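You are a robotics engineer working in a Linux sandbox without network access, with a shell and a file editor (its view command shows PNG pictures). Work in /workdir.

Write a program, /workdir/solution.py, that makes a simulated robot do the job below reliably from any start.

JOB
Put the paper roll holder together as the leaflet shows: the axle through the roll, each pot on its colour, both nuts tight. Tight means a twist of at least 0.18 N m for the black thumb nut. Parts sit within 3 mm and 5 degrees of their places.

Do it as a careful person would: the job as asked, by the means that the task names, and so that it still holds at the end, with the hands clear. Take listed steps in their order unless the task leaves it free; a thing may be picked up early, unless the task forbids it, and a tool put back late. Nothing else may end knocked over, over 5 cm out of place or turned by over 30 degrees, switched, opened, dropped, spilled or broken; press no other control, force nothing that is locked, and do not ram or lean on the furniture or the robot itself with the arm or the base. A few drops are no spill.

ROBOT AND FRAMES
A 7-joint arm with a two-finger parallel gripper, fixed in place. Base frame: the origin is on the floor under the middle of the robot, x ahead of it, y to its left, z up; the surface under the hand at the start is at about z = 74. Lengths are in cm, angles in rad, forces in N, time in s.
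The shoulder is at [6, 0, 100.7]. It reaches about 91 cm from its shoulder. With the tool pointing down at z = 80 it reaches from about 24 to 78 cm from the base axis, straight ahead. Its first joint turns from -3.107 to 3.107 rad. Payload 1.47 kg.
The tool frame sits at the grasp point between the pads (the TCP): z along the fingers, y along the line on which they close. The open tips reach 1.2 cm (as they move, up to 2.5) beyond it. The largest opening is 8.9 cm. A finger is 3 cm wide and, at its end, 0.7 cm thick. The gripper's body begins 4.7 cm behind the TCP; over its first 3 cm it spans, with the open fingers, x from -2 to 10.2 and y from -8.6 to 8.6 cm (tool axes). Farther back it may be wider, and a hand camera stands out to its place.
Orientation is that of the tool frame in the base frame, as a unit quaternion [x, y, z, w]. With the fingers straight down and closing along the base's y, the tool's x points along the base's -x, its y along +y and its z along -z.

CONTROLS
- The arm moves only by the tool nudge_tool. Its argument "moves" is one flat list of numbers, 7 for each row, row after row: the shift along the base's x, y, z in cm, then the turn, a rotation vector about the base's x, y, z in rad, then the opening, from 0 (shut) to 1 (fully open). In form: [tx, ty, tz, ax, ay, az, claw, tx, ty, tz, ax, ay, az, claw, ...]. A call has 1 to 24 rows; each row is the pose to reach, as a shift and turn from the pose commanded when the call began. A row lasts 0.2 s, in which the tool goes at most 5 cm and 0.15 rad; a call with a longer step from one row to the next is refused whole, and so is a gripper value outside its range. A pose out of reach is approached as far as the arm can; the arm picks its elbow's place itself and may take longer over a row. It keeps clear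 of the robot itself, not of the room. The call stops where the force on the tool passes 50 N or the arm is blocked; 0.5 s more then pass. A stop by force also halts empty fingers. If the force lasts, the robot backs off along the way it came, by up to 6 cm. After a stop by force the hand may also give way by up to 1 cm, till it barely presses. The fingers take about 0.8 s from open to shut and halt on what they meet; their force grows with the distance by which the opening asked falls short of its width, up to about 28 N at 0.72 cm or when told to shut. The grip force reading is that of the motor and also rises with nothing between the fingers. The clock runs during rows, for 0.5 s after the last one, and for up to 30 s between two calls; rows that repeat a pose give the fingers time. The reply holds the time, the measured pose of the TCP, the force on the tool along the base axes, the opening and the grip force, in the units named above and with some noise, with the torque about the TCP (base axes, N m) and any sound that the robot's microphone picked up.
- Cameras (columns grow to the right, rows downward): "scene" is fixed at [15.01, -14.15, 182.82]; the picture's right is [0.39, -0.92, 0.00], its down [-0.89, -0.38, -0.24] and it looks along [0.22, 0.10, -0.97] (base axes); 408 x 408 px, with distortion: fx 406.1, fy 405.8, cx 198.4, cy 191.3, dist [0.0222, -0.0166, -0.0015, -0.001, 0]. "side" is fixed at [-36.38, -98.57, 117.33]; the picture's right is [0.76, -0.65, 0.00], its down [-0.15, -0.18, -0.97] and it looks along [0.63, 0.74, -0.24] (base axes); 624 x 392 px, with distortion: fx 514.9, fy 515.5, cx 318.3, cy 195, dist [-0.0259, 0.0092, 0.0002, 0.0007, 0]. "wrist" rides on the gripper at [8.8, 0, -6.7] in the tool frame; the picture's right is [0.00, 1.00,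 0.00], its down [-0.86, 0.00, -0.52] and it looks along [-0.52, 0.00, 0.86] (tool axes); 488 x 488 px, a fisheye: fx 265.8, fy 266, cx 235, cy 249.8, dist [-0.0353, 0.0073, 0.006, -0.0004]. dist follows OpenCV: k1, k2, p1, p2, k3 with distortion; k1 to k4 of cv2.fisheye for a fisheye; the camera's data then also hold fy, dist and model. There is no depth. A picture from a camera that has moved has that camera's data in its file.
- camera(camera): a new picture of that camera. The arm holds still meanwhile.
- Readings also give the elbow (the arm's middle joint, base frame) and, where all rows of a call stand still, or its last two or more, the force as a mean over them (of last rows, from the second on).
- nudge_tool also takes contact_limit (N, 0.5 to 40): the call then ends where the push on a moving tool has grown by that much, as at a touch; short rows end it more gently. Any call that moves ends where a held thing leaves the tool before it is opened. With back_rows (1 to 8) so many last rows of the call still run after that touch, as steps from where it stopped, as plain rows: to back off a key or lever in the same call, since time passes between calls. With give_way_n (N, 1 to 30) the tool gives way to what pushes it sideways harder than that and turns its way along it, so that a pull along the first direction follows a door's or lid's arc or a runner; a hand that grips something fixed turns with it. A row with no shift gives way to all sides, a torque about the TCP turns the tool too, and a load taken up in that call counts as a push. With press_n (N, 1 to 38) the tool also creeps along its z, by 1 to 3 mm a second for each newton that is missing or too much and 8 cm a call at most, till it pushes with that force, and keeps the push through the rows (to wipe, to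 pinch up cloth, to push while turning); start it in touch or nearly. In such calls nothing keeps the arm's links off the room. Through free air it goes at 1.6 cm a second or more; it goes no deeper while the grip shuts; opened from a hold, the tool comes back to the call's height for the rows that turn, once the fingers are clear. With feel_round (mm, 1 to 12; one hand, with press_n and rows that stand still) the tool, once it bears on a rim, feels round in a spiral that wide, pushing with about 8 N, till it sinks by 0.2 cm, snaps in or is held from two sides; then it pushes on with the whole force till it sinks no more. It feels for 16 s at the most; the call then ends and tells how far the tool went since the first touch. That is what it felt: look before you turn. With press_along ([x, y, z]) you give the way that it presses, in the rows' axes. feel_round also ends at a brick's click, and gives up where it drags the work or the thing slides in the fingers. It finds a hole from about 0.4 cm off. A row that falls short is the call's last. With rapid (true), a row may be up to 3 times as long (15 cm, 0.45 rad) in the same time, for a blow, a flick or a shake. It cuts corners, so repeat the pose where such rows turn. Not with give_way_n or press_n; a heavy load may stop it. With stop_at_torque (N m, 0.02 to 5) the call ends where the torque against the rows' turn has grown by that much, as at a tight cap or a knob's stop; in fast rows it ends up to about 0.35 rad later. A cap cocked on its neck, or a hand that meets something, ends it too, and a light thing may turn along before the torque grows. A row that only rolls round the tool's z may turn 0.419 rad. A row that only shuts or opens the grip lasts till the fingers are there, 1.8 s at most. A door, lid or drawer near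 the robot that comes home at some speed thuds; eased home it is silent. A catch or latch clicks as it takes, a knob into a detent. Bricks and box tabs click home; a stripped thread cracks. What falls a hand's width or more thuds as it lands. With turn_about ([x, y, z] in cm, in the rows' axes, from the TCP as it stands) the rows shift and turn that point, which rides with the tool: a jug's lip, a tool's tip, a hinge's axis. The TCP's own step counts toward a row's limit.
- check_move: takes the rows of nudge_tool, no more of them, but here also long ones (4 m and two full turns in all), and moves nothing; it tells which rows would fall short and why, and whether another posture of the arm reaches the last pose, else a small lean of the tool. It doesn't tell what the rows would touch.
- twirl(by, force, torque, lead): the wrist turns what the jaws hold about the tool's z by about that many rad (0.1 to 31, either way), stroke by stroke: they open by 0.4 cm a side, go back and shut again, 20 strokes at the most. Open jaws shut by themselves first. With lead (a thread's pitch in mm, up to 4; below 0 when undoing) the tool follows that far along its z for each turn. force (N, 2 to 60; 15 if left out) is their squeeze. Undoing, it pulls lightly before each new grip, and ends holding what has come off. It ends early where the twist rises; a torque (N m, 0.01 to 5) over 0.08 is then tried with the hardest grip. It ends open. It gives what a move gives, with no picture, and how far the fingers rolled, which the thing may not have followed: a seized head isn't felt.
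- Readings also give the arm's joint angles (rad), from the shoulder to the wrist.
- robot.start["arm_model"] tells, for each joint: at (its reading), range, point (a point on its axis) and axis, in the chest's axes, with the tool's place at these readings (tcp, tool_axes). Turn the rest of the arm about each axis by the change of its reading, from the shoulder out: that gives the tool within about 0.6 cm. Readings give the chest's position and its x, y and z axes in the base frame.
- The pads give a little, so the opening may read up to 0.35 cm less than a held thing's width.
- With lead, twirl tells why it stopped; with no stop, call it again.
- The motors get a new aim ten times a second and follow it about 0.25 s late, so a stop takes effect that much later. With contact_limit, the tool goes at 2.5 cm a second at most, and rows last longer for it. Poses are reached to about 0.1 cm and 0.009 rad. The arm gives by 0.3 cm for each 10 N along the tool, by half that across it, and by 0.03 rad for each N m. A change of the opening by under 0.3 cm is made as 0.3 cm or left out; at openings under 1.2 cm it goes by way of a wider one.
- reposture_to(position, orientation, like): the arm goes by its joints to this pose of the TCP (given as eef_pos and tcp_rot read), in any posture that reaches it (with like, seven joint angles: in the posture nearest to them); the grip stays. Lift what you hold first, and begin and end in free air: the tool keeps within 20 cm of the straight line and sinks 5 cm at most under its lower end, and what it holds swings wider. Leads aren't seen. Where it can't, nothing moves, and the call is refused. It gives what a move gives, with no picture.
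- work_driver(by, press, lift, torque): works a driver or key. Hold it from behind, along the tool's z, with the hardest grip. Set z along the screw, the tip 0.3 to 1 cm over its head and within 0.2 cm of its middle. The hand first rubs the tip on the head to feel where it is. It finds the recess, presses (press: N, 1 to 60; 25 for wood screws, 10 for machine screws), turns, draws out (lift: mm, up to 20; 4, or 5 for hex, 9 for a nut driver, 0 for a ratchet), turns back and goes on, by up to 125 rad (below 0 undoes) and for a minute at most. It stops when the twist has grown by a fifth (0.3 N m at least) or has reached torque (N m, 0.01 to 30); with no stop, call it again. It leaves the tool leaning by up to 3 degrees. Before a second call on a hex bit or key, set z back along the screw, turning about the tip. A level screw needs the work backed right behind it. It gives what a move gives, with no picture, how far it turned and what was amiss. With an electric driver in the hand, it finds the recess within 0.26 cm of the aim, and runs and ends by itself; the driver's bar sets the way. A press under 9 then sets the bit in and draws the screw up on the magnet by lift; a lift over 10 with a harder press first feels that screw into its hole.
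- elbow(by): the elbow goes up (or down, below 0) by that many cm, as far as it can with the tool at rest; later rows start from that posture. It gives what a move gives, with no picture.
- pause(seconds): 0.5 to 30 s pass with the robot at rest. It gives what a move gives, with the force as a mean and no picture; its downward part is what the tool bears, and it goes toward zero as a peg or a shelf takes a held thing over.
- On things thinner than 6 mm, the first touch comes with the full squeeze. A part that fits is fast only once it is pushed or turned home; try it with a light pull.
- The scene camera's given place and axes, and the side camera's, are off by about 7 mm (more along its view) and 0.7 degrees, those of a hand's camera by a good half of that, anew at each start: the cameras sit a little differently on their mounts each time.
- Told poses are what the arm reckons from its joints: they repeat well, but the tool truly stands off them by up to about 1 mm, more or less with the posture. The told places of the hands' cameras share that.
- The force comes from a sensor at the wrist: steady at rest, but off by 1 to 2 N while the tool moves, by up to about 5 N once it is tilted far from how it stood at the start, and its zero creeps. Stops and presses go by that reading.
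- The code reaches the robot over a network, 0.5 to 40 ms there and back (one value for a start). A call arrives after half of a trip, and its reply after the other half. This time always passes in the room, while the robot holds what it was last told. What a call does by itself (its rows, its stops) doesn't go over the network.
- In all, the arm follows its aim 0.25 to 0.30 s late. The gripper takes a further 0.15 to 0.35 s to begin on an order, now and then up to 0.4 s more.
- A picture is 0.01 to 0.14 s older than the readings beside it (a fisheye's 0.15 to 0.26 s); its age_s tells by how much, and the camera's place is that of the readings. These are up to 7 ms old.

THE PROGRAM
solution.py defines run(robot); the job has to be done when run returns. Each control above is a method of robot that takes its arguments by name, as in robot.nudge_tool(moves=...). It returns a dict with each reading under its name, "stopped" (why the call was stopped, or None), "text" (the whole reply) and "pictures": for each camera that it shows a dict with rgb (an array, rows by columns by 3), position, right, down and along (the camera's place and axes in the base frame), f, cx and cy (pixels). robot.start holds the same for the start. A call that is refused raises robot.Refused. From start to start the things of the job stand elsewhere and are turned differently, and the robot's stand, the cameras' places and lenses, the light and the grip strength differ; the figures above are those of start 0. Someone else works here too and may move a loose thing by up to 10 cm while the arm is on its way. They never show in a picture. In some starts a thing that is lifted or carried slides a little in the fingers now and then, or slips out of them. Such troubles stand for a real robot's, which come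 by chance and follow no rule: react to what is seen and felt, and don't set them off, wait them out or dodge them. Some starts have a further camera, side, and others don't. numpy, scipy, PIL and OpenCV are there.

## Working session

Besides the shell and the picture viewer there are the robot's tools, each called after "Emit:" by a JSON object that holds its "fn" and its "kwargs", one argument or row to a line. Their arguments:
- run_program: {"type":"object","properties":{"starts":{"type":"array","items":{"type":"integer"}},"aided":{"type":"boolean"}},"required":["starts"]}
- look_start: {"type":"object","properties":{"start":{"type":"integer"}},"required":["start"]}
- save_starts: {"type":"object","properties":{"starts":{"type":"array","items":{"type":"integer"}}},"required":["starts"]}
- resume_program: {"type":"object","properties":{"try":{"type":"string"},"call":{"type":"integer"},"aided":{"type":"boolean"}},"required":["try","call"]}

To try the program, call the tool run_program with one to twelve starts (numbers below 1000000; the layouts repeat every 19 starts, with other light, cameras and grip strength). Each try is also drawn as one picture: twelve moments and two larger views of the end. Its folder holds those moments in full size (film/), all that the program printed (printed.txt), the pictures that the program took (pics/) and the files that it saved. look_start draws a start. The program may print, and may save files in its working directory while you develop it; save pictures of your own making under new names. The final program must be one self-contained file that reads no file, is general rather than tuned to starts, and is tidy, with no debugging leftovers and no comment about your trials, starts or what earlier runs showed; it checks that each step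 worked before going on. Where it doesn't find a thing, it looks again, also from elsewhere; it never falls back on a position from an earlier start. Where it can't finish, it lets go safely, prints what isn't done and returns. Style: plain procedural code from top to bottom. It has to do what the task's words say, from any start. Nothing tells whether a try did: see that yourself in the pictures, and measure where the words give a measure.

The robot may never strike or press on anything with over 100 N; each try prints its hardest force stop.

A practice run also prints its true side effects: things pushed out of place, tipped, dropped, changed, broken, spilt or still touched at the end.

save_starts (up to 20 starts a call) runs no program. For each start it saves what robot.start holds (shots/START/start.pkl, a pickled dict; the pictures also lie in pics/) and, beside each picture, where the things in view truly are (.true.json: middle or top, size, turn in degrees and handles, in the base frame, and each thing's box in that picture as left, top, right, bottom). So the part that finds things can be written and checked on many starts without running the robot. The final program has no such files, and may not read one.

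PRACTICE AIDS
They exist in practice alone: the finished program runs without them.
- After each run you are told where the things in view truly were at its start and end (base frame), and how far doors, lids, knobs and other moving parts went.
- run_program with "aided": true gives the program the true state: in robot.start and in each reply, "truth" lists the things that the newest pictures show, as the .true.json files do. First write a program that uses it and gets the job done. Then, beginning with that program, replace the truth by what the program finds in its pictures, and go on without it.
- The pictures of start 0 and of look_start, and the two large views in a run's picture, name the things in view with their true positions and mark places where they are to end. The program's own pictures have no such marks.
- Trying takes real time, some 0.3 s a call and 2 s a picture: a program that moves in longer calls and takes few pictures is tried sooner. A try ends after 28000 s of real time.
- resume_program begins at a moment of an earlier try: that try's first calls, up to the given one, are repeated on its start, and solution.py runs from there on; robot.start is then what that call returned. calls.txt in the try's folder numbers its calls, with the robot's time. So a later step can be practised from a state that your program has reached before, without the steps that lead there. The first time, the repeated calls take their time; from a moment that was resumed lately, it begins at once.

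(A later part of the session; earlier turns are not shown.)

```bash
cd /workdir; ls; wc -l src/*; cat src/s1_base.py src/s2_arm.py
```

```text
col.py
col2.py
dev.py
e1.py
e2.py
e3.py
e4.py
explib.py
geo.py
kin.py
lay.py
m1.py
m2.py
m3.py
m4.py
meas.py
mont.py
o1.txt
o2.txt
pics
runs
shots
solution.py
src
start0
t1.py
t2.py
t3.py
t4.py
t5.py
t6.py
t7.py
t8.py
t9.py
v
   34 src/c1.py
   19 src/hooks.py
    8 src/m2.py
   31 src/m3.py
   19 src/m4.py
   12 src/m5.py
   56 src/mech.py
   51 src/mlib.py
  325 src/s1_base.py
  180 src/s2_arm.py
  273 src/s3_vision.py
  203 src/s4_find.py
  167 src/s5_look.py
  253 src/s6_handle.py
 1631 total
"""Puts the paper roll holder together: pots, cheeks, roll on its axle, guide bar, thumb nuts.

Lengths are in cm, angles in rad, and a pose is a 4 x 4 matrix in the robot's base frame.
Each thing has a small model. It is found by its colour in the hand camera's pictures and
then measured by fitting the model's edges to the edges in the pictures.
"""
from contextlib import suppress
from functools import lru_cache
from itertools import islice, product

import cv2
import numpy as np
from scipy.spatial import ConvexHull
from scipy.spatial.transform import Rotation

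X, Y, Z = np.eye(3)
PI = np.pi

# The kit. Places on the base are counted from the middle of its top.
BASE_THICK, BOARD_THICK = 2.3, 1.8
RECESS_X = {"red": -10.5, "yellow": -3.5, "green": 3.5, "blue": 10.5}
RECESS_Y, RECESS_DEPTH = 7.6, 1.0
SLOT_X, SLOT_DEPTH = 12.0, 1.2
STUD_X, STUD_Y, STUD_HEIGHT, WASHER = 12.6, -8.8, 2.0, 0.08
POT_RADIUS, POT_HEIGHT = 2.5, 5.6
CHEEK_THICK, CHEEK_WIDTH, CHEEK_HEIGHT, NOTCH_DEPTH = 1.6, 5.6, 8.6, 3.25
ROLL_RADIUS, CORE_RADIUS, ROLL_LENGTH = 2.8, 1.0, 21.0
AXLE_RADIUS, AXLE_LENGTH = 0.8, 23.8
BAR_LENGTH, BAR_WIDTH, BAR_THICK = 28.0, 2.2, 1.0
NUT_RADIUS, NUT_HEIGHT, NUT_PITCH, NUT_TRAVEL = 1.38, 1.3, 0.1, 0.6

POTS = [colour + " pot" for colour in RECESS_X]
CHEEKS = ["first cheek", "second cheek"]
NUTS = ["first nut", "second nut"]
SUPPORTS = ["base", "roll board", "parts board"]
PAINTS = ["red", "yellow", "green", "blue", "teal", "wood", "white", "dark", "edge"]

# The robot, and the table's height until it has been measured.
TABLE = 74.0
FULL_OPENING = 8.9
SHOULDER = np.array([6.0, 0.0, 100.7])
CAMERA_POST = np.array([-8.3, 17.5])
WRIST_BEHIND = 24.7

state = {}      # the robot, its last reading, the pose and opening last asked for, and so on
places = {}     # name -> pose of each thing that is known and not in the hand
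held = {}       # name -> pose in the tool frame of what the hand carries


class Stuck(Exception):
    """A step cannot go on."""


# ---------------------------------------------------------------- poses

def shift(x=0.0, y=0.0, z=0.0):
    pose = np.eye(4)
    pose[:3, 3] = x, y, z
    return pose


def turn(vector):
    """The pose that turns by a rotation vector."""
    pose = np.eye(4)
    pose[:3, :3] = cv2.Rodrigues(np.array(vector, float))[0]
    return pose


def turn_of(pose):
    return Rotation.from_matrix(pose[:3, :3]).as_rotvec()


def moved(pose, step, spin=(0, 0, 0)):
    """The pose shifted, and turned about its own origin, in the axes of its parent frame."""
    result = turn(spin) @ pose
    result[:3, 3] = pose[:3, 3] + step
    return result


def between(start, end, share):
    return moved(start, share * (end - start)[:3, 3], share * turn_of(end @ inverse(start)))


def inverse(pose):
    return np.linalg.inv(pose)


def carry(pose, points):
    return np.asarray(points, float) @ pose[:3, :3].T + pose[:3, 3]


def length(vectors):
    return np.linalg.norm(vectors, axis=-1)


def unit(vectors):
    return vectors / (length(vectors)[..., None] + 1e-12)


def wrap(angle):
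    return (angle + PI) % (2 * PI) - PI


def heading(vector):
    return np.arctan2(vector[1], vector[0])


def bearing(pose):
    return heading(pose[:3, 3] - SHOULDER)


def gap(one, other):
    return length((one - other)[:3, 3])


def tool_down(yaw, tilt=0.0):
    """Fingers down with the camera towards yaw; a tilt swings the fingers that way too."""
    return turn(yaw * Z) @ turn(PI * X) @ turn(tilt * Y)


# ---------------------------------------------------------------- models
# An edge sample is a row: point, tangent, the normals of its two faces, sort, paint.
# A sharp edge shows wherever one of its faces does, a round one only in the outline,
# and a rough one serves only to bring the model near.

ROUGH, ROUND, SHARP = range(3)


def circle(radius, x=0.0, y=0.0, corners=36):
    angles = np.arange(corners) * 2 * PI / corners
    return np.c_[x + radius * np.cos(angles), y + radius * np.sin(angles)]


def rectangle(along, across, x=0.0, y=0.0):
    return np.array([(-1, -1), (1, -1), (1, 1), (-1, 1)]) * (along / 2, across / 2) + (x, y)


def edge(start, end, one, other, spacing, sort=SHARP, paint=None):
    start, end = np.array(start, float), np.array(end, float)
    count = max(1, round(length(end - start) / spacing))
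    points = start + (np.arange(count)[:, None] + 0.5) / count * (end - start)
    rest = np.r_[unit(end - start), one, other, sort, PAINTS.index(paint) if paint else -1]
    return np.c_[points, np.tile(rest, (count, 1))]


def sides(profile):
    """Start, end and outward normal of each side of an anticlockwise profile."""
    ends = np.roll(profile, -1, axis=0)
    return [(a, b, unit(np.array([b[1] - a[1], a[0] - b[0], 0]))) for a, b in zip(profile, ends)]


def rim(profile, z, spacing, up=1.0, inward=0.0):
    """The rim of an opening in a flat face, seen from the side that up and inward point to."""
    return np.vstack([edge((*a, z), (*b, z), up * Z - inward * out, up * Z - inward * out, spacing)
                      for a, b, out in sides(profile)])


def patch(profile, z, paint):
    """The outline of a flat patch of paint."""
    return np.vstack([edge((*a, z), (*b, z), Z + 0.1 * out, 0.1 * out - Z, 1.0, ROUGH, paint)
                      for a, b, out in sides(profile)])


def placed(edges, frame):
    directions = edges[:, 3:12].reshape(-1, 3) @ frame[:3, :3].T
    return np.c_[carry(frame, edges[:, :3]), directions.reshape(-1, 9), edges[:, 12:]]


def planes_of(corners):
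    return np.unique(ConvexHull(corners).equations.round(4), axis=0)


def prism(profile, low, high, paint, spacing, frame=np.eye(4), more=()):
    """The model of a convex prism along z, with further edges, all turned by frame."""
    walls = sides(profile)
    edges, sort = list(more), SHARP if len(walls) < 9 else ROUND
    for (a, b, out), before in zip(walls, walls[-1:] + walls):
        edges.append(edge((*a, high), (*b, high), Z, out, spacing, SHARP, paint))
        edges.append(edge((*a, low), (*b, low), -Z, out, spacing, SHARP, paint))
        edges.append(edge((*a, low), (*a, high), before[2], out, spacing, sort, paint))
    edges = placed(np.vstack(edges), frame)
    corners = carry(frame, [(*corner, z) for corner in profile for z in (low, high)])
    cloud = np.vstack([corners, edges[:, :3]])
    cloud = cloud[np.unique((cloud / 0.6).round(), axis=0, return_index=True)[1]]
    return {"edges": edges, "solids": [planes_of(corners)], "corners": corners, "cloud": cloud,
            "paint": paint, "radius": length(corners).max()}


def base_model():
    more = []
    for colour, x in RECESS_X.items():
        disc = circle(2.19, x, RECESS_Y)
        more += [rim(circle(2.55, x, RECESS_Y), 0, 0.5), patch(disc, -0.9, colour),
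                 rim(disc, -0.9, 0.5, 0.2, 0.9)]
    for side in (-1, 1):
        more += [rim(rectangle(1.63, 5.63, side * SLOT_X), 0, 0.35),
                 rim(circle(0.92, side * STUD_X, STUD_Y, 24), WASHER, 0.5)]
    model = prism(rectangle(32, 23), -BASE_THICK, 0, "wood", 0.9, more=more)
    model["edges"][model["edges"][:, 2] < -1.1, 12] = ROUGH
    for side in (-1, 1):
        stud = prism(circle(0.3, side * STUD_X, STUD_Y, 8), 0, STUD_HEIGHT, None, 1.0)
        model["solids"] += stud["solids"]
    return model


def cheek_model():
    """Its notch opens upwards and to +x."""
    top, face, back = CHEEK_HEIGHT / 2, CHEEK_THICK / 2, -0.15
    half = [(CHEEK_WIDTH / 2, -top), (CHEEK_WIDTH / 2, top - 0.8), (2.2, top)]
    profile = np.array(half + [(-y, z) for y, z in half[::-1]])
    model = prism(profile, -face, face, "teal", 0.3, turn(2 * PI / 3 * unit(X + Y + Z)))
    x, y, z = model["edges"][:, :3].T
    floor = top - NOTCH_DEPTH
    notch = [edge((back, -1.2, top), (back, 1.2, top), Z, Z, 0.15),
             edge((face, -0.84, floor), (face, 0.84, floor), X, X, 0.2)]
    for side in (-1, 1):
        notch += [edge((back, side * 1.2, top), (face, side * 1.2, top), Z, Z, 0.15),
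                  edge((face, side * 0.84, floor), (face, side * 0.84, top - 0.85), X, X, 0.2)]
    model["edges"] = np.vstack([model["edges"][~((x > 0) & (abs(y) < 1.3) & (z > 0))]] + notch)
    return model


def make_models():
    lying = turn(PI / 2 * Y)
    mouth = [rim(circle(2.2, corners=80), POT_HEIGHT / 2, 0.5)]
    core = [rim(circle(CORE_RADIUS, corners=24), side * ROLL_LENGTH / 2, 0.5, side) for side in (-1, 1)]
    holes = [rim(circle(0.36, x, 0, 16), side * BAR_THICK / 2, 0.5, side)
             for x in (-STUD_X, STUD_X) for side in (-1, 1)]
    bore = [rim(circle(0.33, corners=12), side * NUT_HEIGHT / 2, 0.5, side) for side in (-1, 1)]
    board = prism(rectangle(30, 25), -BOARD_THICK, 0, "wood", 1.0)
    wedge = np.array([(-9.65, 0), (9.65, 0), (0, 26.5)])
    models = {
        "base": base_model(), "roll board": board, "parts board": board,
        "leaflet": prism(wedge, -21, 21, "white", 1.0, turn(PI / 2 * X)),
        "roll": prism(circle(ROLL_RADIUS, corners=48), -ROLL_LENGTH / 2, ROLL_LENGTH / 2, "white", 0.5,
                      lying, core),
        "axle": prism(circle(AXLE_RADIUS, corners=24), -AXLE_LENGTH / 2, AXLE_LENGTH / 2, "wood", 0.4, lying),
        "bar": prism(rectangle(BAR_LENGTH, BAR_WIDTH), -BAR_THICK / 2, BAR_THICK / 2, "teal", 0.4, more=holes),
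    }
    front = models["leaflet"]["edges"][models["leaflet"]["edges"][:, 0] < 0.01]
    models["leaflet"].update(edges=front, cloud=front[:, :3])
    for colour in RECESS_X:
        pot = prism(circle(POT_RADIUS, corners=48), -POT_HEIGHT / 2, POT_HEIGHT / 2, colour, 0.3, more=mouth)
        pot["edges"][len(mouth[0]):, 12] = ROUND
        models[colour + " pot"] = pot
    for cheek, nut in zip(CHEEKS, NUTS):
        models[cheek] = cheek_model()
        models[nut] = prism(circle(NUT_RADIUS), -NUT_HEIGHT / 2, NUT_HEIGHT / 2, "dark", 0.25, more=bore)
    return models


MODELS = make_models()


def kind_of(name):
    return name.split()[-1]


def round_axis(name):
    return {"pot": Z, "nut": Z, "roll": X, "axle": X}.get(kind_of(name))


@lru_cache(maxsize=None)
def symmetries(name):
    """The turns that leave a thing as it was; those about a round thing's axis come in steps."""
    halves = [0 * X] + {"nut": [X], "roll": [Z], "axle": [Z], "bar": [X, Y, Z]}.get(kind_of(name), [])
    spins = [0 * X] if round_axis(name) is None else [step * PI / 12 * round_axis(name) for step in range(24)]
    return np.array([turn(PI * half) @ turn(spin) for half in halves for spin in spins])


def tip_reach(opening):
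    """How far the finger tips reach beyond the TCP at an opening."""
    return np.sqrt(5.5 ** 2 - (3.5465 - (FULL_OPENING - opening) / 2) ** 2) - 3.004


@lru_cache(maxsize=None)
def hand_parts(opening):
    """Surface points of the hand's convex parts in the tool frame; the finger blades come first."""
    inner, tip = opening / 2, tip_reach(opening)
    elbow = max(inner + 4.2, 6.3)
    finger = [((-1.5, 1.5, inner, inner + 0.7, tip), (-1.5, 1.5, inner, inner + 1.3, tip - 3.9), 0.5),
              ((-1.5, 1.5, inner, inner + 1.6, tip - 3.9), (-1.5, 1.5, inner, inner + 3.3, tip - 5.8), 0.9),
              ((-1.5, 1.5, inner, inner + 3.3, tip - 5.8), (-1.5, 1.5, 1.0, elbow, -6.5), 1.2),
              ((-1.5, 1.5, 1.0, elbow, -6.5), (-1.5, 1.5, 1.0, elbow, -8.5), 1.5)]
    body = [((-2.7, 2.7, -5.3, 5.3, -4.7), (-3.75, 3.75, -4.5, 4.5, -15.0), 1.4),
            ((7.2, 10.2, -1.7, 1.7, -5.3), (7.2, 11.8, -1.7, 1.7, -8.2), 1.0),
            ((3.0, 11.8, -1.7, 1.7, -8.2), (3.0, 11.0, -1.7, 1.7, -12.0), 1.8),
            ((-5.6, -3.0, -2.0, 2.0, -7.5), (-5.6, -3.0, -2.0, 2.0, -12.5), 1.8),
            ((-4.0, 4.0, -4.0, 4.0, -15.0), (-4.5, 4.5, -4.5, 4.5, -29.0), 3.0)]
    parts = []
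    for (front, back, spacing), side in list(product(finger, (1, -1))) + list(product(body, (1,))):
        sizes = (front[1] - front[0], back[3] - back[2], front[4] - back[4])
        grid = np.array(list(product(*[np.linspace(0, 1, 2 + int(abs(size) / spacing)) for size in sizes])))
        a, b, c = grid[((grid == 0) | (grid == 1)).any(axis=1)].T
        x0, x1, y0, y1, z = (np.array(front) + c[:, None] * (np.array(back) - front)).T
        parts.append(np.c_[x0 + a * (x1 - x0), side * (y0 + b * (y1 - y0)), z])
    return parts


def hand_cloud(opening):
    return np.vstack(hand_parts(round(opening, 1)))


def distance_to(name, pose, points):
    """Distance of each point from a thing; below zero inside it, and rather too small than too great."""
    local = carry(inverse(pose), points)
    corners = MODELS[name]["corners"]
    rough = np.maximum(local - corners.max(axis=0), corners.min(axis=0) - local).max(axis=1)
    near = rough < 4
    if near.any():
        rough[near] = np.min([(local[near] @ planes[:, :3].T + planes[:, 3]).max(axis=1)
                              for planes in MODELS[name]["solids"]], axis=0)
    return rough


def clearance(points, but=()):
    """The least distance from the points to the table and the known things; the leaflet counts as nearer."""
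    least = points[:, 2].min() - state["table"]
    low = points[points[:, 2] < state["table"] + 16]
    for name, pose in places.items():
        if name == "leaflet":
            least = min(least, distance_to(name, pose, points).min() - 0.7)
        elif name not in but and len(low):
            least = min(least, distance_to(name, pose, low).min())
    return least


# ---------------------------------------------------------------- the arm

def arm_at(joints):
    """Each joint's place and axis, and the tool's pose, at these joint angles."""
    model, chain = state["arm"], state["chest"]
    points, axes = [], []
    for point, axis, angle, start in zip(model["point"], model["axis"], joints, model["at"]):
        points.append(chain[:3, :3] @ point + chain[:3, 3])
        axes.append(chain[:3, :3] @ axis)
        joint = turn(np.multiply(axis, angle - start))
        joint[:3, 3] = point - joint[:3, :3] @ point
        chain = chain @ joint
    tool = shift(*model["tcp"])
    tool[:3, :3] = np.transpose(model["tool_axes"])
    return np.array(points), np.array(axes), chain @ tool


def solve_arm(pose, joints):
    """Joint angles near the given ones, with the same third one, that give a tool pose; or None."""
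    joints = np.array(joints, float)
    for _ in range(30):
        points, axes, tool = arm_at(joints)
        error = np.r_[(pose - tool)[:3, 3] / 30, turn_of(pose @ inverse(tool))]
        if abs(error).max() < 1e-3:
            return joints
        jacobian = np.vstack([np.cross(axes, tool[:3, 3] - points).T / 30, axes.T])
        jacobian[:, 2] = 0
        step = np.linalg.solve(jacobian.T @ jacobian + 1e-3 * np.eye(7), jacobian.T @ error)
        joints += step * min(1, 0.5 / abs(step).max())
    return None


def within_reach(pose):
    wrist = carry(pose, -WRIST_BEHIND * Z)
    return 24 < length(wrist - SHOULDER) < 71 and length((wrist - SHOULDER)[:2]) > 17


def posture_for(pose):
    """Joint angles for a tool pose, elbow up, off the joints' ends and the camera's post; or None."""
    if not within_reach(pose):
        return None
    spare = np.array([0.15, 0.15, 0.15, 0.07, 0.15, 0.15, 0.2])
    low, high = np.transpose(state["arm"]["range"]) + (spare, -spare)
    first = bearing(pose @ shift(z=-WRIST_BEHIND))
    for swivel in (0.0, -0.4, 0.4, -0.8, 0.8):
        joints = solve_arm(pose, [first, 0.2, swivel, 1.6, 0.0, 1.2, first - heading(pose[:3, 1]) - PI / 2])
        if joints is None:
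            return None
        joints[6] = wrap(joints[6])
        if length(arm_at(joints)[0][3, :2] - CAMERA_POST) > 13:
            return joints if (joints > low).all() and (joints < high).all() else None
    return None


def tool_pose():
    """The tool's pose as last measured."""
    pose = shift(*state["reading"]["eef_pos"])
    pose[:3, :3] = Rotation.from_quat(state["reading"]["tcp_rot"]).as_matrix()
    return pose


def command(control, aim, **arguments):
    """Runs one of the robot's controls; aim is where it should leave the tool, if that is known."""
    reading = getattr(state["robot"], control)(**arguments)
    state["reading"] = reading
    state["aim"] = tool_pose()
    if aim is not None and not reading["stopped"] and gap(aim, state["aim"]) < 0.6:
        state["aim"] = aim
    return reading["stopped"]


def follow(poses, **options):
    """Sends one row for each tool pose; gives why the robot stopped, or None."""
    start, rows = state["aim"], []
    for pose in poses:
        rows += [*(pose - start)[:3, 3], *turn_of(pose @ inverse(start)), state["opening"] / FULL_OPENING]
    return command("nudge_tool", poses[-1], moves=[float(value) for value in rows], **options)


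def move(pose, step=3.0, **options):
    """Moves the tool in a straight line, step cm a row; gives why the robot stopped, or None."""
    start = state["aim"]
    count = int(max(gap(pose, start) / step, length(turn_of(pose @ inverse(start))) / 0.12)) + 1
    poses = [between(start, pose, (row + 1) / count) for row in range(count)]
    for first in range(0, count, 24):
        stopped = follow(poses[first:first + 24], **options)
        if stopped:
            return stopped
    return None


def move_by(step, rate=3.0, **options):
    return move(moved(state["aim"], step), rate, **options)


def set_opening(opening):
    """Opens or shuts the fingers; gives the opening that they then have."""
    state["opening"] = float(np.clip(opening, 0, FULL_OPENING))
    follow([state["aim"]] * 2)
    return state["reading"]["opening"]


def room_at(pose, but=()):
    """Clearance of the hand and its load with the tool at a pose."""
    clouds = [hand_cloud(state["reading"]["opening"])]
    clouds += [carry(grip, MODELS[name]["cloud"]) for name, grip in held.items()]
    return clearance(carry(pose, np.vstack(clouds)), but)


def room_along(start, end):
    """Clearance along a straight move, which may be as tight as it likes next to its start."""
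    count = int(gap(start, end) / 1.5) + 1
    allowed = max(0.0, 1.5 - room_at(start))
    return min(room_at(between(start, end, share)) + allowed for share in np.linspace(0, 1, count + 1)[1:])


def lifted(pose, height, pull):
    """The pose raised until hand and load are height above the table, and drawn in towards the robot."""
    clouds = [hand_cloud(state["reading"]["opening"])]
    clouds += [carry(grip, MODELS[name]["cloud"]) for name, grip in held.items()]
    rise = max(0.0, state["table"] + height - carry(pose, np.vstack(clouds))[:, 2].min())
    outward = (pose[:3, 3] - SHOULDER) * (1, 1, 0)
    return moved(pose, rise * Z - unit(outward) * min(pull, max(0.0, length(outward) - 38)))


def find_way(goal):
    """The lowest free way to a pose: up, across by the joints, and down. None if there is none."""
    heights = (5, 7, 9, 11, 14, 19, 30) if held else (12, 19, 30)
    ways = sorted(product(heights, (0, 8, 16, 28), (0, 8, 16, 28)), key=lambda way: way[0] + 0.3 * (way[1] + way[2]))
    legs = {}
    for height, *pulls in ways:
        for end, (pose, pull) in enumerate(zip((state["aim"], goal), pulls)):
            if (end, height, pull) not in legs:
                via = lifted(pose, height, pull)
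                joints = posture_for(via) if end else solve_arm(via, state["reading"]["joint angles"])
                free = joints is not None and room_at(via) > 1.4 and room_along(pose, via) > 1.2
                legs[end, height, pull] = (via, joints) if free else None
        first, last = legs[0, height, pulls[0]], legs[1, height, pulls[1]]
        if first and last:
            count = int(abs((last[1] - first[1]) * (3, 3, 2, 3, 1, 1, 0.8)).max() / 0.1) + 2
            if all(room_at(arm_at(joints)[2]) > 1.4 for joints in np.linspace(first[1], last[1], count)):
                return first, last
    return None


def swing(pose, joints):
    """Goes to a pose by the joints, or straight if the robot refuses that."""
    try:
        return command("reposture_to", pose, position=pose[:3, 3].tolist(), like=joints.tolist(),
                       orientation=Rotation.from_matrix(pose[:3, :3]).as_quat().tolist())
    except state["robot"].Refused:
        return move(pose)


def travel(goal):
    """Takes the tool to a pose in free air; tells whether it got there."""
    way = find_way(goal)
    if way is None:
        return False
    (start, first), (end, last) = way
    if gap(start, state["aim"]) > 0.3 and move(start):
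        return False
    count = int(abs((last - first) * (1, 1, 1, 1, 0.5, 0.5, 0.2)).max() / 0.55) + 1
    for joints in np.linspace(first, last, count + 1)[1:-1]:
        if swing(arm_at(joints)[2], joints):
            return False
    if swing(end, last) or (gap(end, goal) > 0.01 and move(goal)):
        return False
    return gap(tool_pose(), goal) < 0.6


def begin(robot):
    chest = shift(*robot.start["chest position"])
    chest[:3, :3] = np.transpose(robot.start["chest axes"])
    state.update(robot=robot, reading=robot.start, arm=robot.start["arm_model"], chest=chest,
                 opening=FULL_OPENING, table=TABLE, mount=np.eye(4), calibrated=False, casts=[], mounted=[], holes=[])
    state["aim"] = tool_pose()
    state["eye"] = inverse(tool_pose()) @ camera_pose(robot.start["pictures"]["wrist"])
```

```bash
cd /workdir; cat src/s3_vision.py src/s4_find.py
```

```text
# ---------------------------------------------------------------- pictures

def camera_pose(picture):
    """A camera's pose as the robot tells it."""
    pose = shift(*picture["position"])
    pose[:3, :3] = np.transpose([picture["right"], picture["down"], picture["along"]])
    return pose


def camera_of(view):
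    """The hand camera's pose for a picture, with the measured error of its mount taken out."""
    return view["told"] @ state["mount"]


def project(view, points):
    """Pixels of points in the hand camera's fisheye picture."""
    camera = camera_of(view)
    local = (points - camera[:3, 3]) @ camera[:3, :3]
    radius = np.hypot(local[..., 0], local[..., 1]) + 1e-9
    angle = np.minimum(np.arctan2(radius, local[..., 2]), 1.4)
    scale = angle * np.polyval(view["lens"], angle * angle) / radius
    return local[..., :2] * scale[..., None] * view["focal"] + view["centre"]


def sample(image, pixels):
    """An image's values between its pixels; zero outside it."""
    flat = pixels.reshape(-1, 2)
    grid = np.resize(flat, (len(flat) // 1024 + 1, 1024, 2)).astype(np.float32)
    values = cv2.remap(image, grid, None, cv2.INTER_LINEAR)
    return values.reshape(-1, *image.shape[2:])[:len(flat)].reshape(*pixels.shape[:-1], *image.shape[2:])


def ramp(values, zero, one):
    return np.clip((values - zero) / (one - zero), 0, 1)


def paint_maps(view, rgb):
    """For each paint, how well each pixel matches it, after taking out the colour cast."""
    free = view["free"] > 0.5
    soft = cv2.GaussianBlur(rgb, (0, 0), 0.8) + 1
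    pixels = soft[free & (soft.max(axis=2) > 40) & (soft.max(axis=2) < 240)][::5]
    chroma, cast = np.log(pixels / pixels.mean(axis=1, keepdims=True)), np.zeros(3)
    for tolerance in (0.3, 0.15):
        grey = np.ptp(chroma - cast, axis=1) < tolerance
        if grey.sum() > 100:
            cast = np.median(chroma[grey], axis=0)
    state["casts"].append(cast)
    gain = np.exp(-np.median(state["casts"], axis=0)).astype(np.float32)
    hue, strength, light = cv2.split(cv2.cvtColor(soft * gain, cv2.COLOR_RGB2HSV))
    hue = (hue + 60) % 360 - 60
    strength *= ramp(light, 6, 16)

    def band(low, high, least):
        return (ramp(hue, low - 3, low + 3) * ramp(hue, high + 3, high - 3)
                * ramp(strength, least - 0.06, least + 0.06))

    yellow = band(34, 72, 0.38) * ramp(strength + 0.02 * (hue - 40), 0.58, 0.7)
    greyness = ramp(strength, 0.3, 0.16)
    level = np.log(light + 8)
    size = int(np.clip(2.2 * view["focal"][0] / max(camera_of(view)[2, 3] - state["table"], 8), 7, 61)) | 1
    hollow = cv2.morphologyEx(level, cv2.MORPH_BLACKHAT, np.ones((size, size)))
    wood = band(19, 62, 0.2) * (1 - yellow)
    white = ramp(strength, 0.24, 0.14) * ramp(light / np.percentile(light[free], 97), 0.5, 0.75)
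    white = cv2.morphologyEx(cv2.erode(white, np.ones((3, 3))), cv2.MORPH_CLOSE, np.ones((2 * size + 1,) * 2))
    slope = np.hypot(*[length(cv2.Sobel(np.log(soft + 12), -1, *order)) for order in ((1, 0), (0, 1))])
    maps = [band(-25, 17, 0.33), yellow, band(80, 148, 0.32), band(207, 255, 0.32), band(150, 200, 0.28), wood,
            white, ramp(hollow, 0.08, 0.5) * np.maximum(greyness, ramp(light, 45, 25)),
            ramp(slope / np.median(slope[free]), 2.0, 6.0)]
    return {paint: image.astype(np.float32) for paint, image in zip(PAINTS, maps)}


def make_view(picture, tool, opening):
    view = {"told": camera_pose(picture), "tool": tool, "lens": np.r_[picture["dist"][::-1], 1],
            "focal": np.array([picture["f"], picture["fy"]]), "centre": np.array([picture["cx"], picture["cy"]])}
    rgb = picture["rgb"].astype(np.float32)
    rows, columns = np.indices(rgb.shape[:2])
    free = np.hypot(columns - picture["cx"], rows - picture["cy"]) < 0.97 * picture["f"]
    free = (free & (rows < picture["cy"] + 0.57 * picture["f"])).astype(np.uint8)
    for part in hand_parts(round(opening, 1))[:8]:
        hull = cv2.convexHull(project(view, carry(tool, part)).astype(np.int32))
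        cv2.fillConvexPoly(free, hull, 0)
    margin = 7 if state["calibrated"] else 41
    view["free"] = cv2.erode(free, np.ones((margin, margin)), borderValue=1).astype(np.float32)
    view["free"][:3], view["free"][:, :3], view["free"][:, -3:] = 0, 0, 0
    view["paints"] = paint_maps(view, rgb)
    view["image"] = cv2.GaussianBlur(np.sqrt(rgb + 10), (0, 0), 0.6)
    view["grain"] = np.median(length(np.diff(view["image"], axis=1))[view["free"][:, 1:] > 0]) + 0.02
    return view


def take_view():
    """A picture of the hand camera, once the arm has come to rest."""
    state["reading"] = state["robot"].pause(seconds=0.5)
    picture = state["robot"].camera(camera="wrist")["pictures"]["wrist"]
    return make_view(picture, tool_pose(), state["reading"]["opening"])


def known_in(view):
    """Poses of the things on the table and in the hand when a picture was taken."""
    return {**places, **{name: view["tool"] @ grip for name, grip in held.items()}}


def unhidden(eye, points, things, but):
    """Which points none of the things hides from an eye."""
    seen, sights = np.ones(len(points), bool), points - eye
    for name, pose in things.items():
        centre = pose[:3, 3] - eye
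        share = np.clip(sights @ centre / (sights * sights).sum(axis=1), 0, 1)
        near = seen & (length(share[:, None] * sights - centre) < MODELS[name]["radius"])
        if name in but or not near.any():
            continue
        planes = MODELS[name]["solids"][0]
        start = planes[:, :3] @ carry(inverse(pose), eye) + planes[:, 3] + (0.2 if name in SUPPORTS else -0.05)
        rate = sights[near] @ pose[:3, :3] @ planes[:, :3].T + 1e-9
        cross = -start / rate
        seen[near] = (np.where(rate < 0, cross, 0).max(axis=1).clip(0)
                      > np.where(rate > 0, cross, 1).min(axis=1).clip(None, 1))
    return seen


def in_sight(view, points, but):
    """Which points show in a picture, as far as the hand and the other known things tell."""
    seen = sample(view["free"], project(view, points)) > 0.99
    seen[seen] = unhidden(camera_of(view)[:3, 3], points[seen], known_in(view), but)
    return seen


def edges_in(view, name, pose, by_paint):
    """The model's edge samples that show in a picture, with their pixels and outward pixel normals."""
    edges = MODELS[name]["edges"]
    sights = carry(inverse(pose), camera_of(view)[:3, 3]) - edges[:, :3]
    one, other = (sights * edges[:, 6:9]).sum(axis=1) > 0, (sights * edges[:, 9:12]).sum(axis=1) > 0
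    if by_paint:
        edges = edges[(one != other) & (edges[:, 13] >= 0)]
    else:
        edges = edges[((edges[:, 12] == SHARP) & (one | other)) | ((edges[:, 12] == ROUND) & (one != other))]
    edges = placed(edges, pose)
    edges = edges[in_sight(view, edges[:, :3], [name])]
    points = edges[:, :3]
    pixels = project(view, points)
    along = unit(project(view, points + 0.01 * edges[:, 3:6]) - pixels)
    normals = along[:, ::-1] * (1, -1)
    outward = project(view, points + 0.01 * (edges[:, 6:9] + edges[:, 9:12])) - pixels
    normals *= np.where((outward * normals).sum(axis=1) < 0, -1, 1)[:, None]
    return edges, pixels, normals


def peaks(response, offsets, reach):
    """For each row the offset and the height of its best peak, nearer ones being preferred."""
    before, middle, after = response[:, :-2], response[:, 1:-1], response[:, 2:]
    tops = middle * (middle >= before) * (middle >= after)
    best = np.arange(len(tops)), (tops * np.exp(-(offsets[1:-1] / reach) ** 2)).argmax(axis=1)
    bend = np.minimum(before[best] - 2 * middle[best] + after[best], -1e-9)
    fraction = np.clip(0.5 * (before[best] - after[best]) / bend, -1, 1)
    return offsets[1:-1][best[1]] + fraction * (offsets[1] - offsets[0]), tops[best]


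def paint_steps(view, edges, pixels, normals, reach):
    """Where along each normal the thing's paint ends, and how clearly."""
    offsets = np.arange(-14, 15) * max(reach / 9, 0.5)
    lines = pixels[:, None] + offsets[:, None] * normals[:, None]
    profile = np.zeros(lines.shape[:2])
    for paint in np.unique(edges[:, 13]):
        profile[edges[:, 13] == paint] = sample(view["paints"][PAINTS[int(paint)]], lines[edges[:, 13] == paint])
    sums = np.cumsum(profile, axis=1)
    response = (2 * sums[:, 4:-4] - sums[:, :-8] - sums[:, 8:]) / 4
    free = sample(view["free"], lines) > 0.99
    response *= free[:, 2:-6] & free[:, 7:-1]
    offset, height = peaks(response, offsets[4:-4] + (offsets[1] - offsets[0]) / 2, 1.5 * reach)
    return offset, ramp(height, 0.15, 0.6)


def picture_steps(view, pixels, normals, reach):
    """Where along each normal the picture has an edge, and how clearly."""
    offsets = np.arange(-reach - 1.5, reach + 1.6, 0.375)
    lines = pixels[:, None] + offsets[:, None] * normals[:, None]
    along = (normals[:, ::-1] * (1, -1))[:, None]
    profile = sum(sample(view["image"], lines + side * along) for side in (-1.5, -0.5, 0.5, 1.5)) / 4
    offset, height = peaks(length(profile[:, 4:] - profile[:, :-4]), offsets[2:-2], reach)
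    return offset, ramp(height / view["grain"], 1.5, 4.0)


def pixels_per_cm(view, pose):
    return view["focal"][0] / max(gap(camera_of(view), pose), 8)


def constraints(view, name, pose, reach, by_paint):
    """Edge points, how a shift of each moves it across its edge in pixels, the offsets found and weights."""
    edges, pixels, normals = edges_in(view, name, pose, by_paint)
    points = edges[:, :3]
    if by_paint:
        offset, clear = paint_steps(view, edges, pixels, normals, reach)
    else:
        offset, clear = picture_steps(view, pixels, normals, reach)
    slopes = np.stack([((project(view, points + 0.01 * axis) - pixels) * normals).sum(axis=1) * 100
                       for axis in (X, Y, Z)], axis=1)
    scale = max(0.4, reach / (2 if by_paint else 3.5))
    return points, slopes, offset, clear / (1 + (offset / scale) ** 2) / (2.5 * scale) ** 2


def stages(view, name, pose, rough):
    """The reach in pixels of each round of a fit, and whether it goes by paint; rough is the doubt in cm."""
    scale = pixels_per_cm(view, pose)
    by_paint = kind_of(name) not in ("nut", "axle")
    coarse = [(max(3.0, share * rough * scale), by_paint) for share in (1, 1, 0.6, 0.35, 0.2) if share * rough > 0.25]
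    return coarse + [(max(reach, cm * scale), False) for reach, cm in ((3, 0.25), (2, 0.15), (1.5, 0.1), (1.5, 0.07))]


def fit(name, guess, views, doubt, rough, frame=np.eye(4)):
    """The pose near a guess at which a model's edges best match the pictures.

    doubt tells how far the guess may be off: three shifts and three turns, in the axes of frame.
    """
    axes = np.kron(np.eye(2), frame[:3, :3])
    prior = axes @ np.diag(1 / np.square(doubt)) @ axes.T
    pose = guess
    for rounds in zip(*[stages(view, name, guess, rough) for view in views]):
        matrix = prior + np.diag([2.0] * 3 + [2.0 * MODELS[name]["radius"] ** 2] * 3)
        pull = prior @ np.r_[(guess - pose)[:3, 3], turn_of(guess @ inverse(pose))]
        for view, (reach, by_paint) in zip(views, rounds):
            points, slopes, offset, weight = constraints(view, name, pose, reach, by_paint)
            rows = np.c_[slopes, np.cross(points - pose[:3, 3], slopes)]
            matrix += rows.T @ (weight[:, None] * rows)
            pull += rows.T @ (weight * offset)
        step = np.linalg.solve(matrix, pull)
        pose = moved(pose, step[:3], step[3:])
    return pose


def agreement(name, pose, views):
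    """The share of a model's edges that the pictures bear out, and their number less those they don't."""
    good, count, painted, outline = 0.0, 0, 0.0, 0
    for view in views:
        near = max(0.9, 0.07 * pixels_per_cm(view, pose))
        edges, pixels, normals = edges_in(view, name, pose, False)
        offset, clear = picture_steps(view, pixels, normals, 1.5 * near)
        good += (clear * ramp(abs(offset), 1.5 * near, 0.5 * near)).sum()
        count += len(edges)
        edges, pixels, normals = edges_in(view, name, pose, True)
        inside = pixels - 2.5 * near * normals
        for paint in np.unique(edges[:, 13]):
            painted += sample(view["paints"][PAINTS[int(paint)]], inside[edges[:, 13] == paint]).sum()
        outline += len(edges)
    paint = 1.0 if kind_of(name) in ("nut", "axle") else ramp(painted / max(outline, 1), 0.1, 0.6)
    return paint * good / max(count, 40), paint * good - 0.45 * count


def calibrate(views, rough, height_doubt=1.0):
    """Fits the base and the error of the camera's mount together, and with them the table's height."""
    first = places["base"]
    slack = np.zeros((len(views), 3))
    prior = 1 / np.square([3, 3, height_doubt, 0.002, 0.002, 0.1] + [0.7] * 3 + [0.012] * 3 + [0.03] * slack.size)
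    for rounds in zip(*[stages(view, "base", first, rough) for view in views]):
        base = places["base"]
        matrix = np.diag(prior)
        pull = prior * np.r_[(first - base)[:3, 3], turn_of(first @ inverse(base)),
                             -state["mount"][:3, 3], -turn_of(state["mount"]), -slack.ravel()]
        for index, (view, (reach, by_paint)) in enumerate(zip(views, rounds)):
            points, slopes, offset, weight = constraints(view, "base", moved(base, slack[index]), reach, by_paint)
            camera = camera_of(view)
            rows = np.zeros((len(points), len(prior)))
            rows[:, :12] = np.c_[slopes, np.cross(points - base[:3, 3], slopes), -slopes @ view["told"][:3, :3],
                                 -np.cross(points - camera[:3, 3], slopes) @ view["told"][:3, :3]]
            rows[:, 12 + 3 * index:15 + 3 * index] = slopes
            matrix += rows.T @ (weight[:, None] * rows)
            pull += rows.T @ (weight * offset)
        step = np.linalg.solve(matrix, pull)
        places["base"] = moved(base, step[:3], step[3:6])
        state["mount"] = moved(state["mount"], step[6:9], step[9:12])
        slack += step[12:].reshape(-1, 3)
    state["table"] = places["base"][2, 3] - BASE_THICK


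# ---------------------------------------------------------------- finding things

LEVEL = (3, 3, 0.05, 0.001, 0.001, 0.3)     # doubts for a fit: the thing lies flat at a known height,
FLAT = (3, 3, 0.5, 0.001, 0.001, 0.3)       # at some height,
FREE = (3, 3, 1.0, 0.5, 0.5, 0.5)           # or it may lie in any way
GOOD = 0.48                                 # the share of its edges that a thing must show


def level_at(points):
    """The height of the table, or of the board that lies on it, under each point."""
    levels = np.full(len(points), state["table"])
    for name in SUPPORTS:
        if name in places:
            local = carry(inverse(places[name]), points)
            levels[(abs(local[:, :2]) < MODELS[name]["corners"].max(axis=0)[:2]).all(axis=1)] = places[name][2, 3]
    return levels


def rests(name):
    """The usual ways in which a thing lies on a surface at z = 0, each with the turn after which it repeats."""
    on_side, on_face = turn(PI / 2 * X), turn(PI / 2 * Y)
    return {
        "base": [(shift(z=BASE_THICK), 2 * PI)],
        "board": [(shift(z=BOARD_THICK), PI)],
        "leaflet": [(shift(), 2 * PI)],
        "pot": [(shift(z=POT_HEIGHT / 2), 0), (shift(z=POT_RADIUS) @ on_side, PI)],
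        "cheek": [(shift(z=CHEEK_HEIGHT / 2 - SLOT_DEPTH), PI), (shift(z=CHEEK_THICK / 2) @ on_face, PI),
                  (shift(z=CHEEK_WIDTH / 2) @ on_side, PI)],
        "roll": [(shift(z=ROLL_RADIUS - 0.6), PI), (shift(z=ROLL_RADIUS), PI)],
        "axle": [(shift(z=AXLE_RADIUS + 1), PI), (shift(z=AXLE_RADIUS), PI)],
        "bar": [(shift(z=BAR_THICK / 2 + 0.8), PI), (shift(z=BAR_THICK / 2), PI)],
        "nut": [(shift(z=NUT_HEIGHT / 2), 0), (shift(z=NUT_RADIUS) @ on_side, PI)],
    }[kind_of(name)]


def probes(name, rest):
    """Groups of points round a resting thing, each with a paint and a weight: above 0 where it should show."""
    model = MODELS[name]
    cloud = carry(rest, model["cloud"])
    cloud = cloud[np.random.default_rng(0).permutation(len(cloud))[:30]]
    corners = carry(rest, model["corners"])
    middle, half = (corners.max(axis=0) + corners.min(axis=0)) / 2, np.ptp(corners, axis=0) / 2
    inside = middle + (cloud - middle) * (1 - np.clip(half / 4, 0.3, 1.0) / half)
    footprint = corners[ConvexHull(corners[:, :2]).vertices, :2]
    border = np.vstack([edge((*a, 0), (*b, 0), out, out, 0.2) for a, b, out in sides(footprint)])
    border = border[np.linspace(0, len(border), 24, endpoint=False).astype(int)]
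    outline = border[:, :3] + Z * middle[2]
    outside = outline + 1.2 * border[:, 6:9]
    if name == "leaflet":
        inside, outside = [cloud + (cloud - cloud.mean(axis=0)) * share for share in (-0.1, 0.15)]
    groups = [(inside, model["paint"], 1.0), (outside, model["paint"], -0.7)]
    if name == "base":
        groups += [(carry(rest, np.c_[circle(1.2, x, RECESS_Y, 4), np.full(4, -0.5)]), colour, 0.5)
                   for colour, x in RECESS_X.items()]
    if kind_of(name) == "nut":
        groups += [(outline, "edge", 0.7), (outside, "edge", -0.5)]
    if name == "axle":
        groups = [(inside, "wood", 0.5), (outline, "edge", 1.0), (outside, "edge", -0.5)]
    return middle, half, groups


def paint_at(views, paint, points, least=False):
    """The paint at points: its mean, or its least, over the pictures that show them."""
    values, seen = [], []
    for view in views:
        pixels = project(view, points)
        values.append(sample(view["paints"][paint], pixels))
        seen.append(sample(view["free"], pixels) > 0.5)
    values, seen = np.array(values), np.array(seen)
    if least:
        return np.where(seen.any(axis=0), np.where(seen, values, 1).min(axis=0), 0.4)
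    return ((values * seen).sum(axis=0) + 0.06) / (seen.sum(axis=0) + 0.2)


def taken(name, points):
    """Which points lie in another known thing."""
    result = np.zeros(len(points), bool)
    for other, pose in places.items():
        if other != name and (other in SUPPORTS) == (name in SUPPORTS) and {name, other} != {"axle", "roll"}:
            result |= distance_to(other, pose, points) < (6 if name in SUPPORTS else 0.3)
    return result


def sweep(name, views, centre, radius, count):
    """The resting poses within radius of a centre that best match the paints in the pictures."""
    model, found = MODELS[name], []
    for rest, period in rests(name):
        middle, half, groups = probes(name, rest)
        steps = np.clip(half[:2] / 3, 0.4, 2.0)
        grid = np.stack(np.meshgrid(*[np.arange(-radius, radius, step) for step in steps], 0), axis=-1).reshape(-1, 3)
        grid = grid[length(grid) < radius]
        for yaw in np.arange(0, period + 1e-6, np.clip(1.6 * steps.min() / half[:2].max(), 0.05, PI / 6)):
            if name == "leaflet" and np.cos(yaw - bearing(shift(*centre))) < 0.6:
                continue
            spin = turn(yaw * Z)
            spots = carry(spin, grid) + centre
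            spots[:, 2] = state["table"] if name in SUPPORTS + ["leaflet"] else level_at(spots)
            tests = spots[:, None] + carry(spin, groups[0][0][:3])
            spots = spots[paint_at(views, model["paint"], tests).mean(axis=1) > (0.12 if name in NUTS else 0.4)]
            spots = spots[~taken(name, spots + middle)]
            if len(spots):
                score = sum(weight * paint_at(views, paint, spots[:, None] + carry(spin, points),
                                              weight < 0).mean(axis=1) for points, paint, weight in groups)
                for _ in range(count):
                    best = score.argmax()
                    found.append((score[best], shift(*spots[best]) @ spin @ rest))
                    score[length(spots - spots[best]) < 2.5] = -9
    poses = []
    for score, pose in sorted(found, key=lambda entry: -entry[0]):
        if score > 0.1 and len(poses) < count and all(gap(pose, other) > 0.6 * model["radius"] + 1 for other in poses):
            poses.append(pose)
    return poses


def other_ways(name, pose):
    """Poses at the same place from which to try again: the thing's rests, and leaning ones."""
    kind, at = kind_of(name), shift(*pose[:3, 3])
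    if kind in ("pot", "nut"):
        return [at] + [at @ turn(yaw * Z) @ turn(lean * X) for lean, turns in ((PI / 2, 4), (PI / 4, 6))
                       for yaw in np.arange(turns) * (PI if lean > 1 else 2 * PI) / turns]
    if kind == "cheek":
        return [at @ turn(yaw * Z) @ turn(lean * Y) @ turn(roll * X) for yaw in np.arange(8) * PI / 4
                for lean in (0, 0.5, 1.1) for roll in (0, PI / 2) if lean or yaw < PI]
    if kind in ("roll", "axle", "bar"):
        return [pose @ turn(pitch * Y) @ turn(roll * X) for pitch in (-0.3, -0.12, 0.12, 0.3)
                for roll in ((0, PI / 4, PI / 2, -PI / 4) if kind == "bar" else (0,))]
    return []


def flips(name):
    """Half turns that leave a thing's outline almost as it was."""
    return {"pot": [turn(PI * X)], "cheek": [turn(PI * axis) for axis in (X, Y, Z)]}.get(kind_of(name), [])


def clearest(views, name, pose):
    """The three nearest pictures that show a thing."""
    points = carry(pose, MODELS[name]["cloud"][::5])
    worth = [in_sight(view, points, [name]).mean() * pixels_per_cm(view, pose) for view in views]
    return [views[index] for index in np.argsort(worth)[::-1][:3]]


def best_fit(name, starts, views, doubt, rough, frame=np.eye(4)):
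    """The best of the fits from several starts, with its share and merit."""
    fits = [fit(name, start, views, doubt, rough, frame) for start in starts]
    fits = [pose for pose in fits if not taken(name, pose[None, :3, 3])[0]]
    return max([(pose, *agreement(name, pose, views)) for pose in fits], key=lambda entry: entry[2],
               default=(None, 0.0, -np.inf))


def settled(name, pose):
    """The pose tipped into the nearest way of lying flat."""
    up, axis = pose[2, :3], round_axis(name)
    ups = [X, Y, Z, -X, -Y, -Z] if axis is None else [axis, -axis, unit(up - (up @ axis) * axis)]
    up = pose[:3, :3] @ max(ups, key=lambda direction: direction @ up)
    return moved(pose, 0, unit(np.cross(up, Z)) * np.arccos(min(up[2], 1)))


def polish(name, starts, views, doubt, rough):
    """The best fit from the starts, tried again flipped and a little aside in case it took one edge for another."""
    best = best_fit(name, starts, views, doubt, rough)
    if best[0] is None:
        return best
    ways = [moved(best[0] @ flip, 0.3 * aside) for flip in [np.eye(4)] + flips(name)
            for aside in (0 * X, X, Y, Z, -X, -Y, -Z)]
    return max(best, best_fit(name, ways, views, doubt, 0), key=lambda entry: entry[2])


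def refine(name, guess, views, enough=0.8, rough=1.2):
    """The pose, share and merit of a thing near a guess; with less than enough, other ways to lie are tried."""
    views = clearest(views, name, guess)
    if name in SUPPORTS + ["leaflet"]:
        starts = [guess @ shift(*aside) for aside in ((0, 0), (-3, 0), (3, 0), (0, -3), (0, 3))]
        return best_fit(name, starts, views, LEVEL, 2 * rough)
    flat = polish(name, [settled(name, guess)], views, FLAT, rough)
    if flat[1] >= enough:
        return flat
    free = polish(name, [guess] + other_ways(name, guess), views, FREE, rough)
    if free[0] is not None:
        flat = max(flat, polish(name, [settled(name, free[0])], views, FLAT, 0), key=lambda entry: entry[2])
    return free if free[1] > flat[1] + 0.06 and free[2] > flat[2] else flat


def afloat(name, pose):
    """How far a thing is above whatever it could lie on."""
    points = carry(pose, MODELS[name]["cloud"])
    return (points[:, 2] - level_at(points)).min()


def search(name, views, centre, radius, wanted=1):
    """The likeliest poses of a thing within radius of a centre, the best first."""
    starts = sweep(name, views, centre, radius, wanted + (8 if name in NUTS + ["axle"] else 2))
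    found = [refine(name, start, views, 0) for start in starts]
    if sum(share > 0.75 for _, share, _ in found) < wanted:
        found[:wanted + 1] = [refine(name, start, views) for start in starts[:wanted + 1]]
    found = [(share - 0.3 * (name in NUTS and abs(afloat(name, pose)) > 0.4), pose)
             for pose, share, _ in found if share > 0.35]
    poses = []
    for _, pose in sorted(found, key=lambda entry: -entry[0]):
        if all(gap(pose, other) > 1.5 for other in poses):
            poses.append(pose)
    return poses
```

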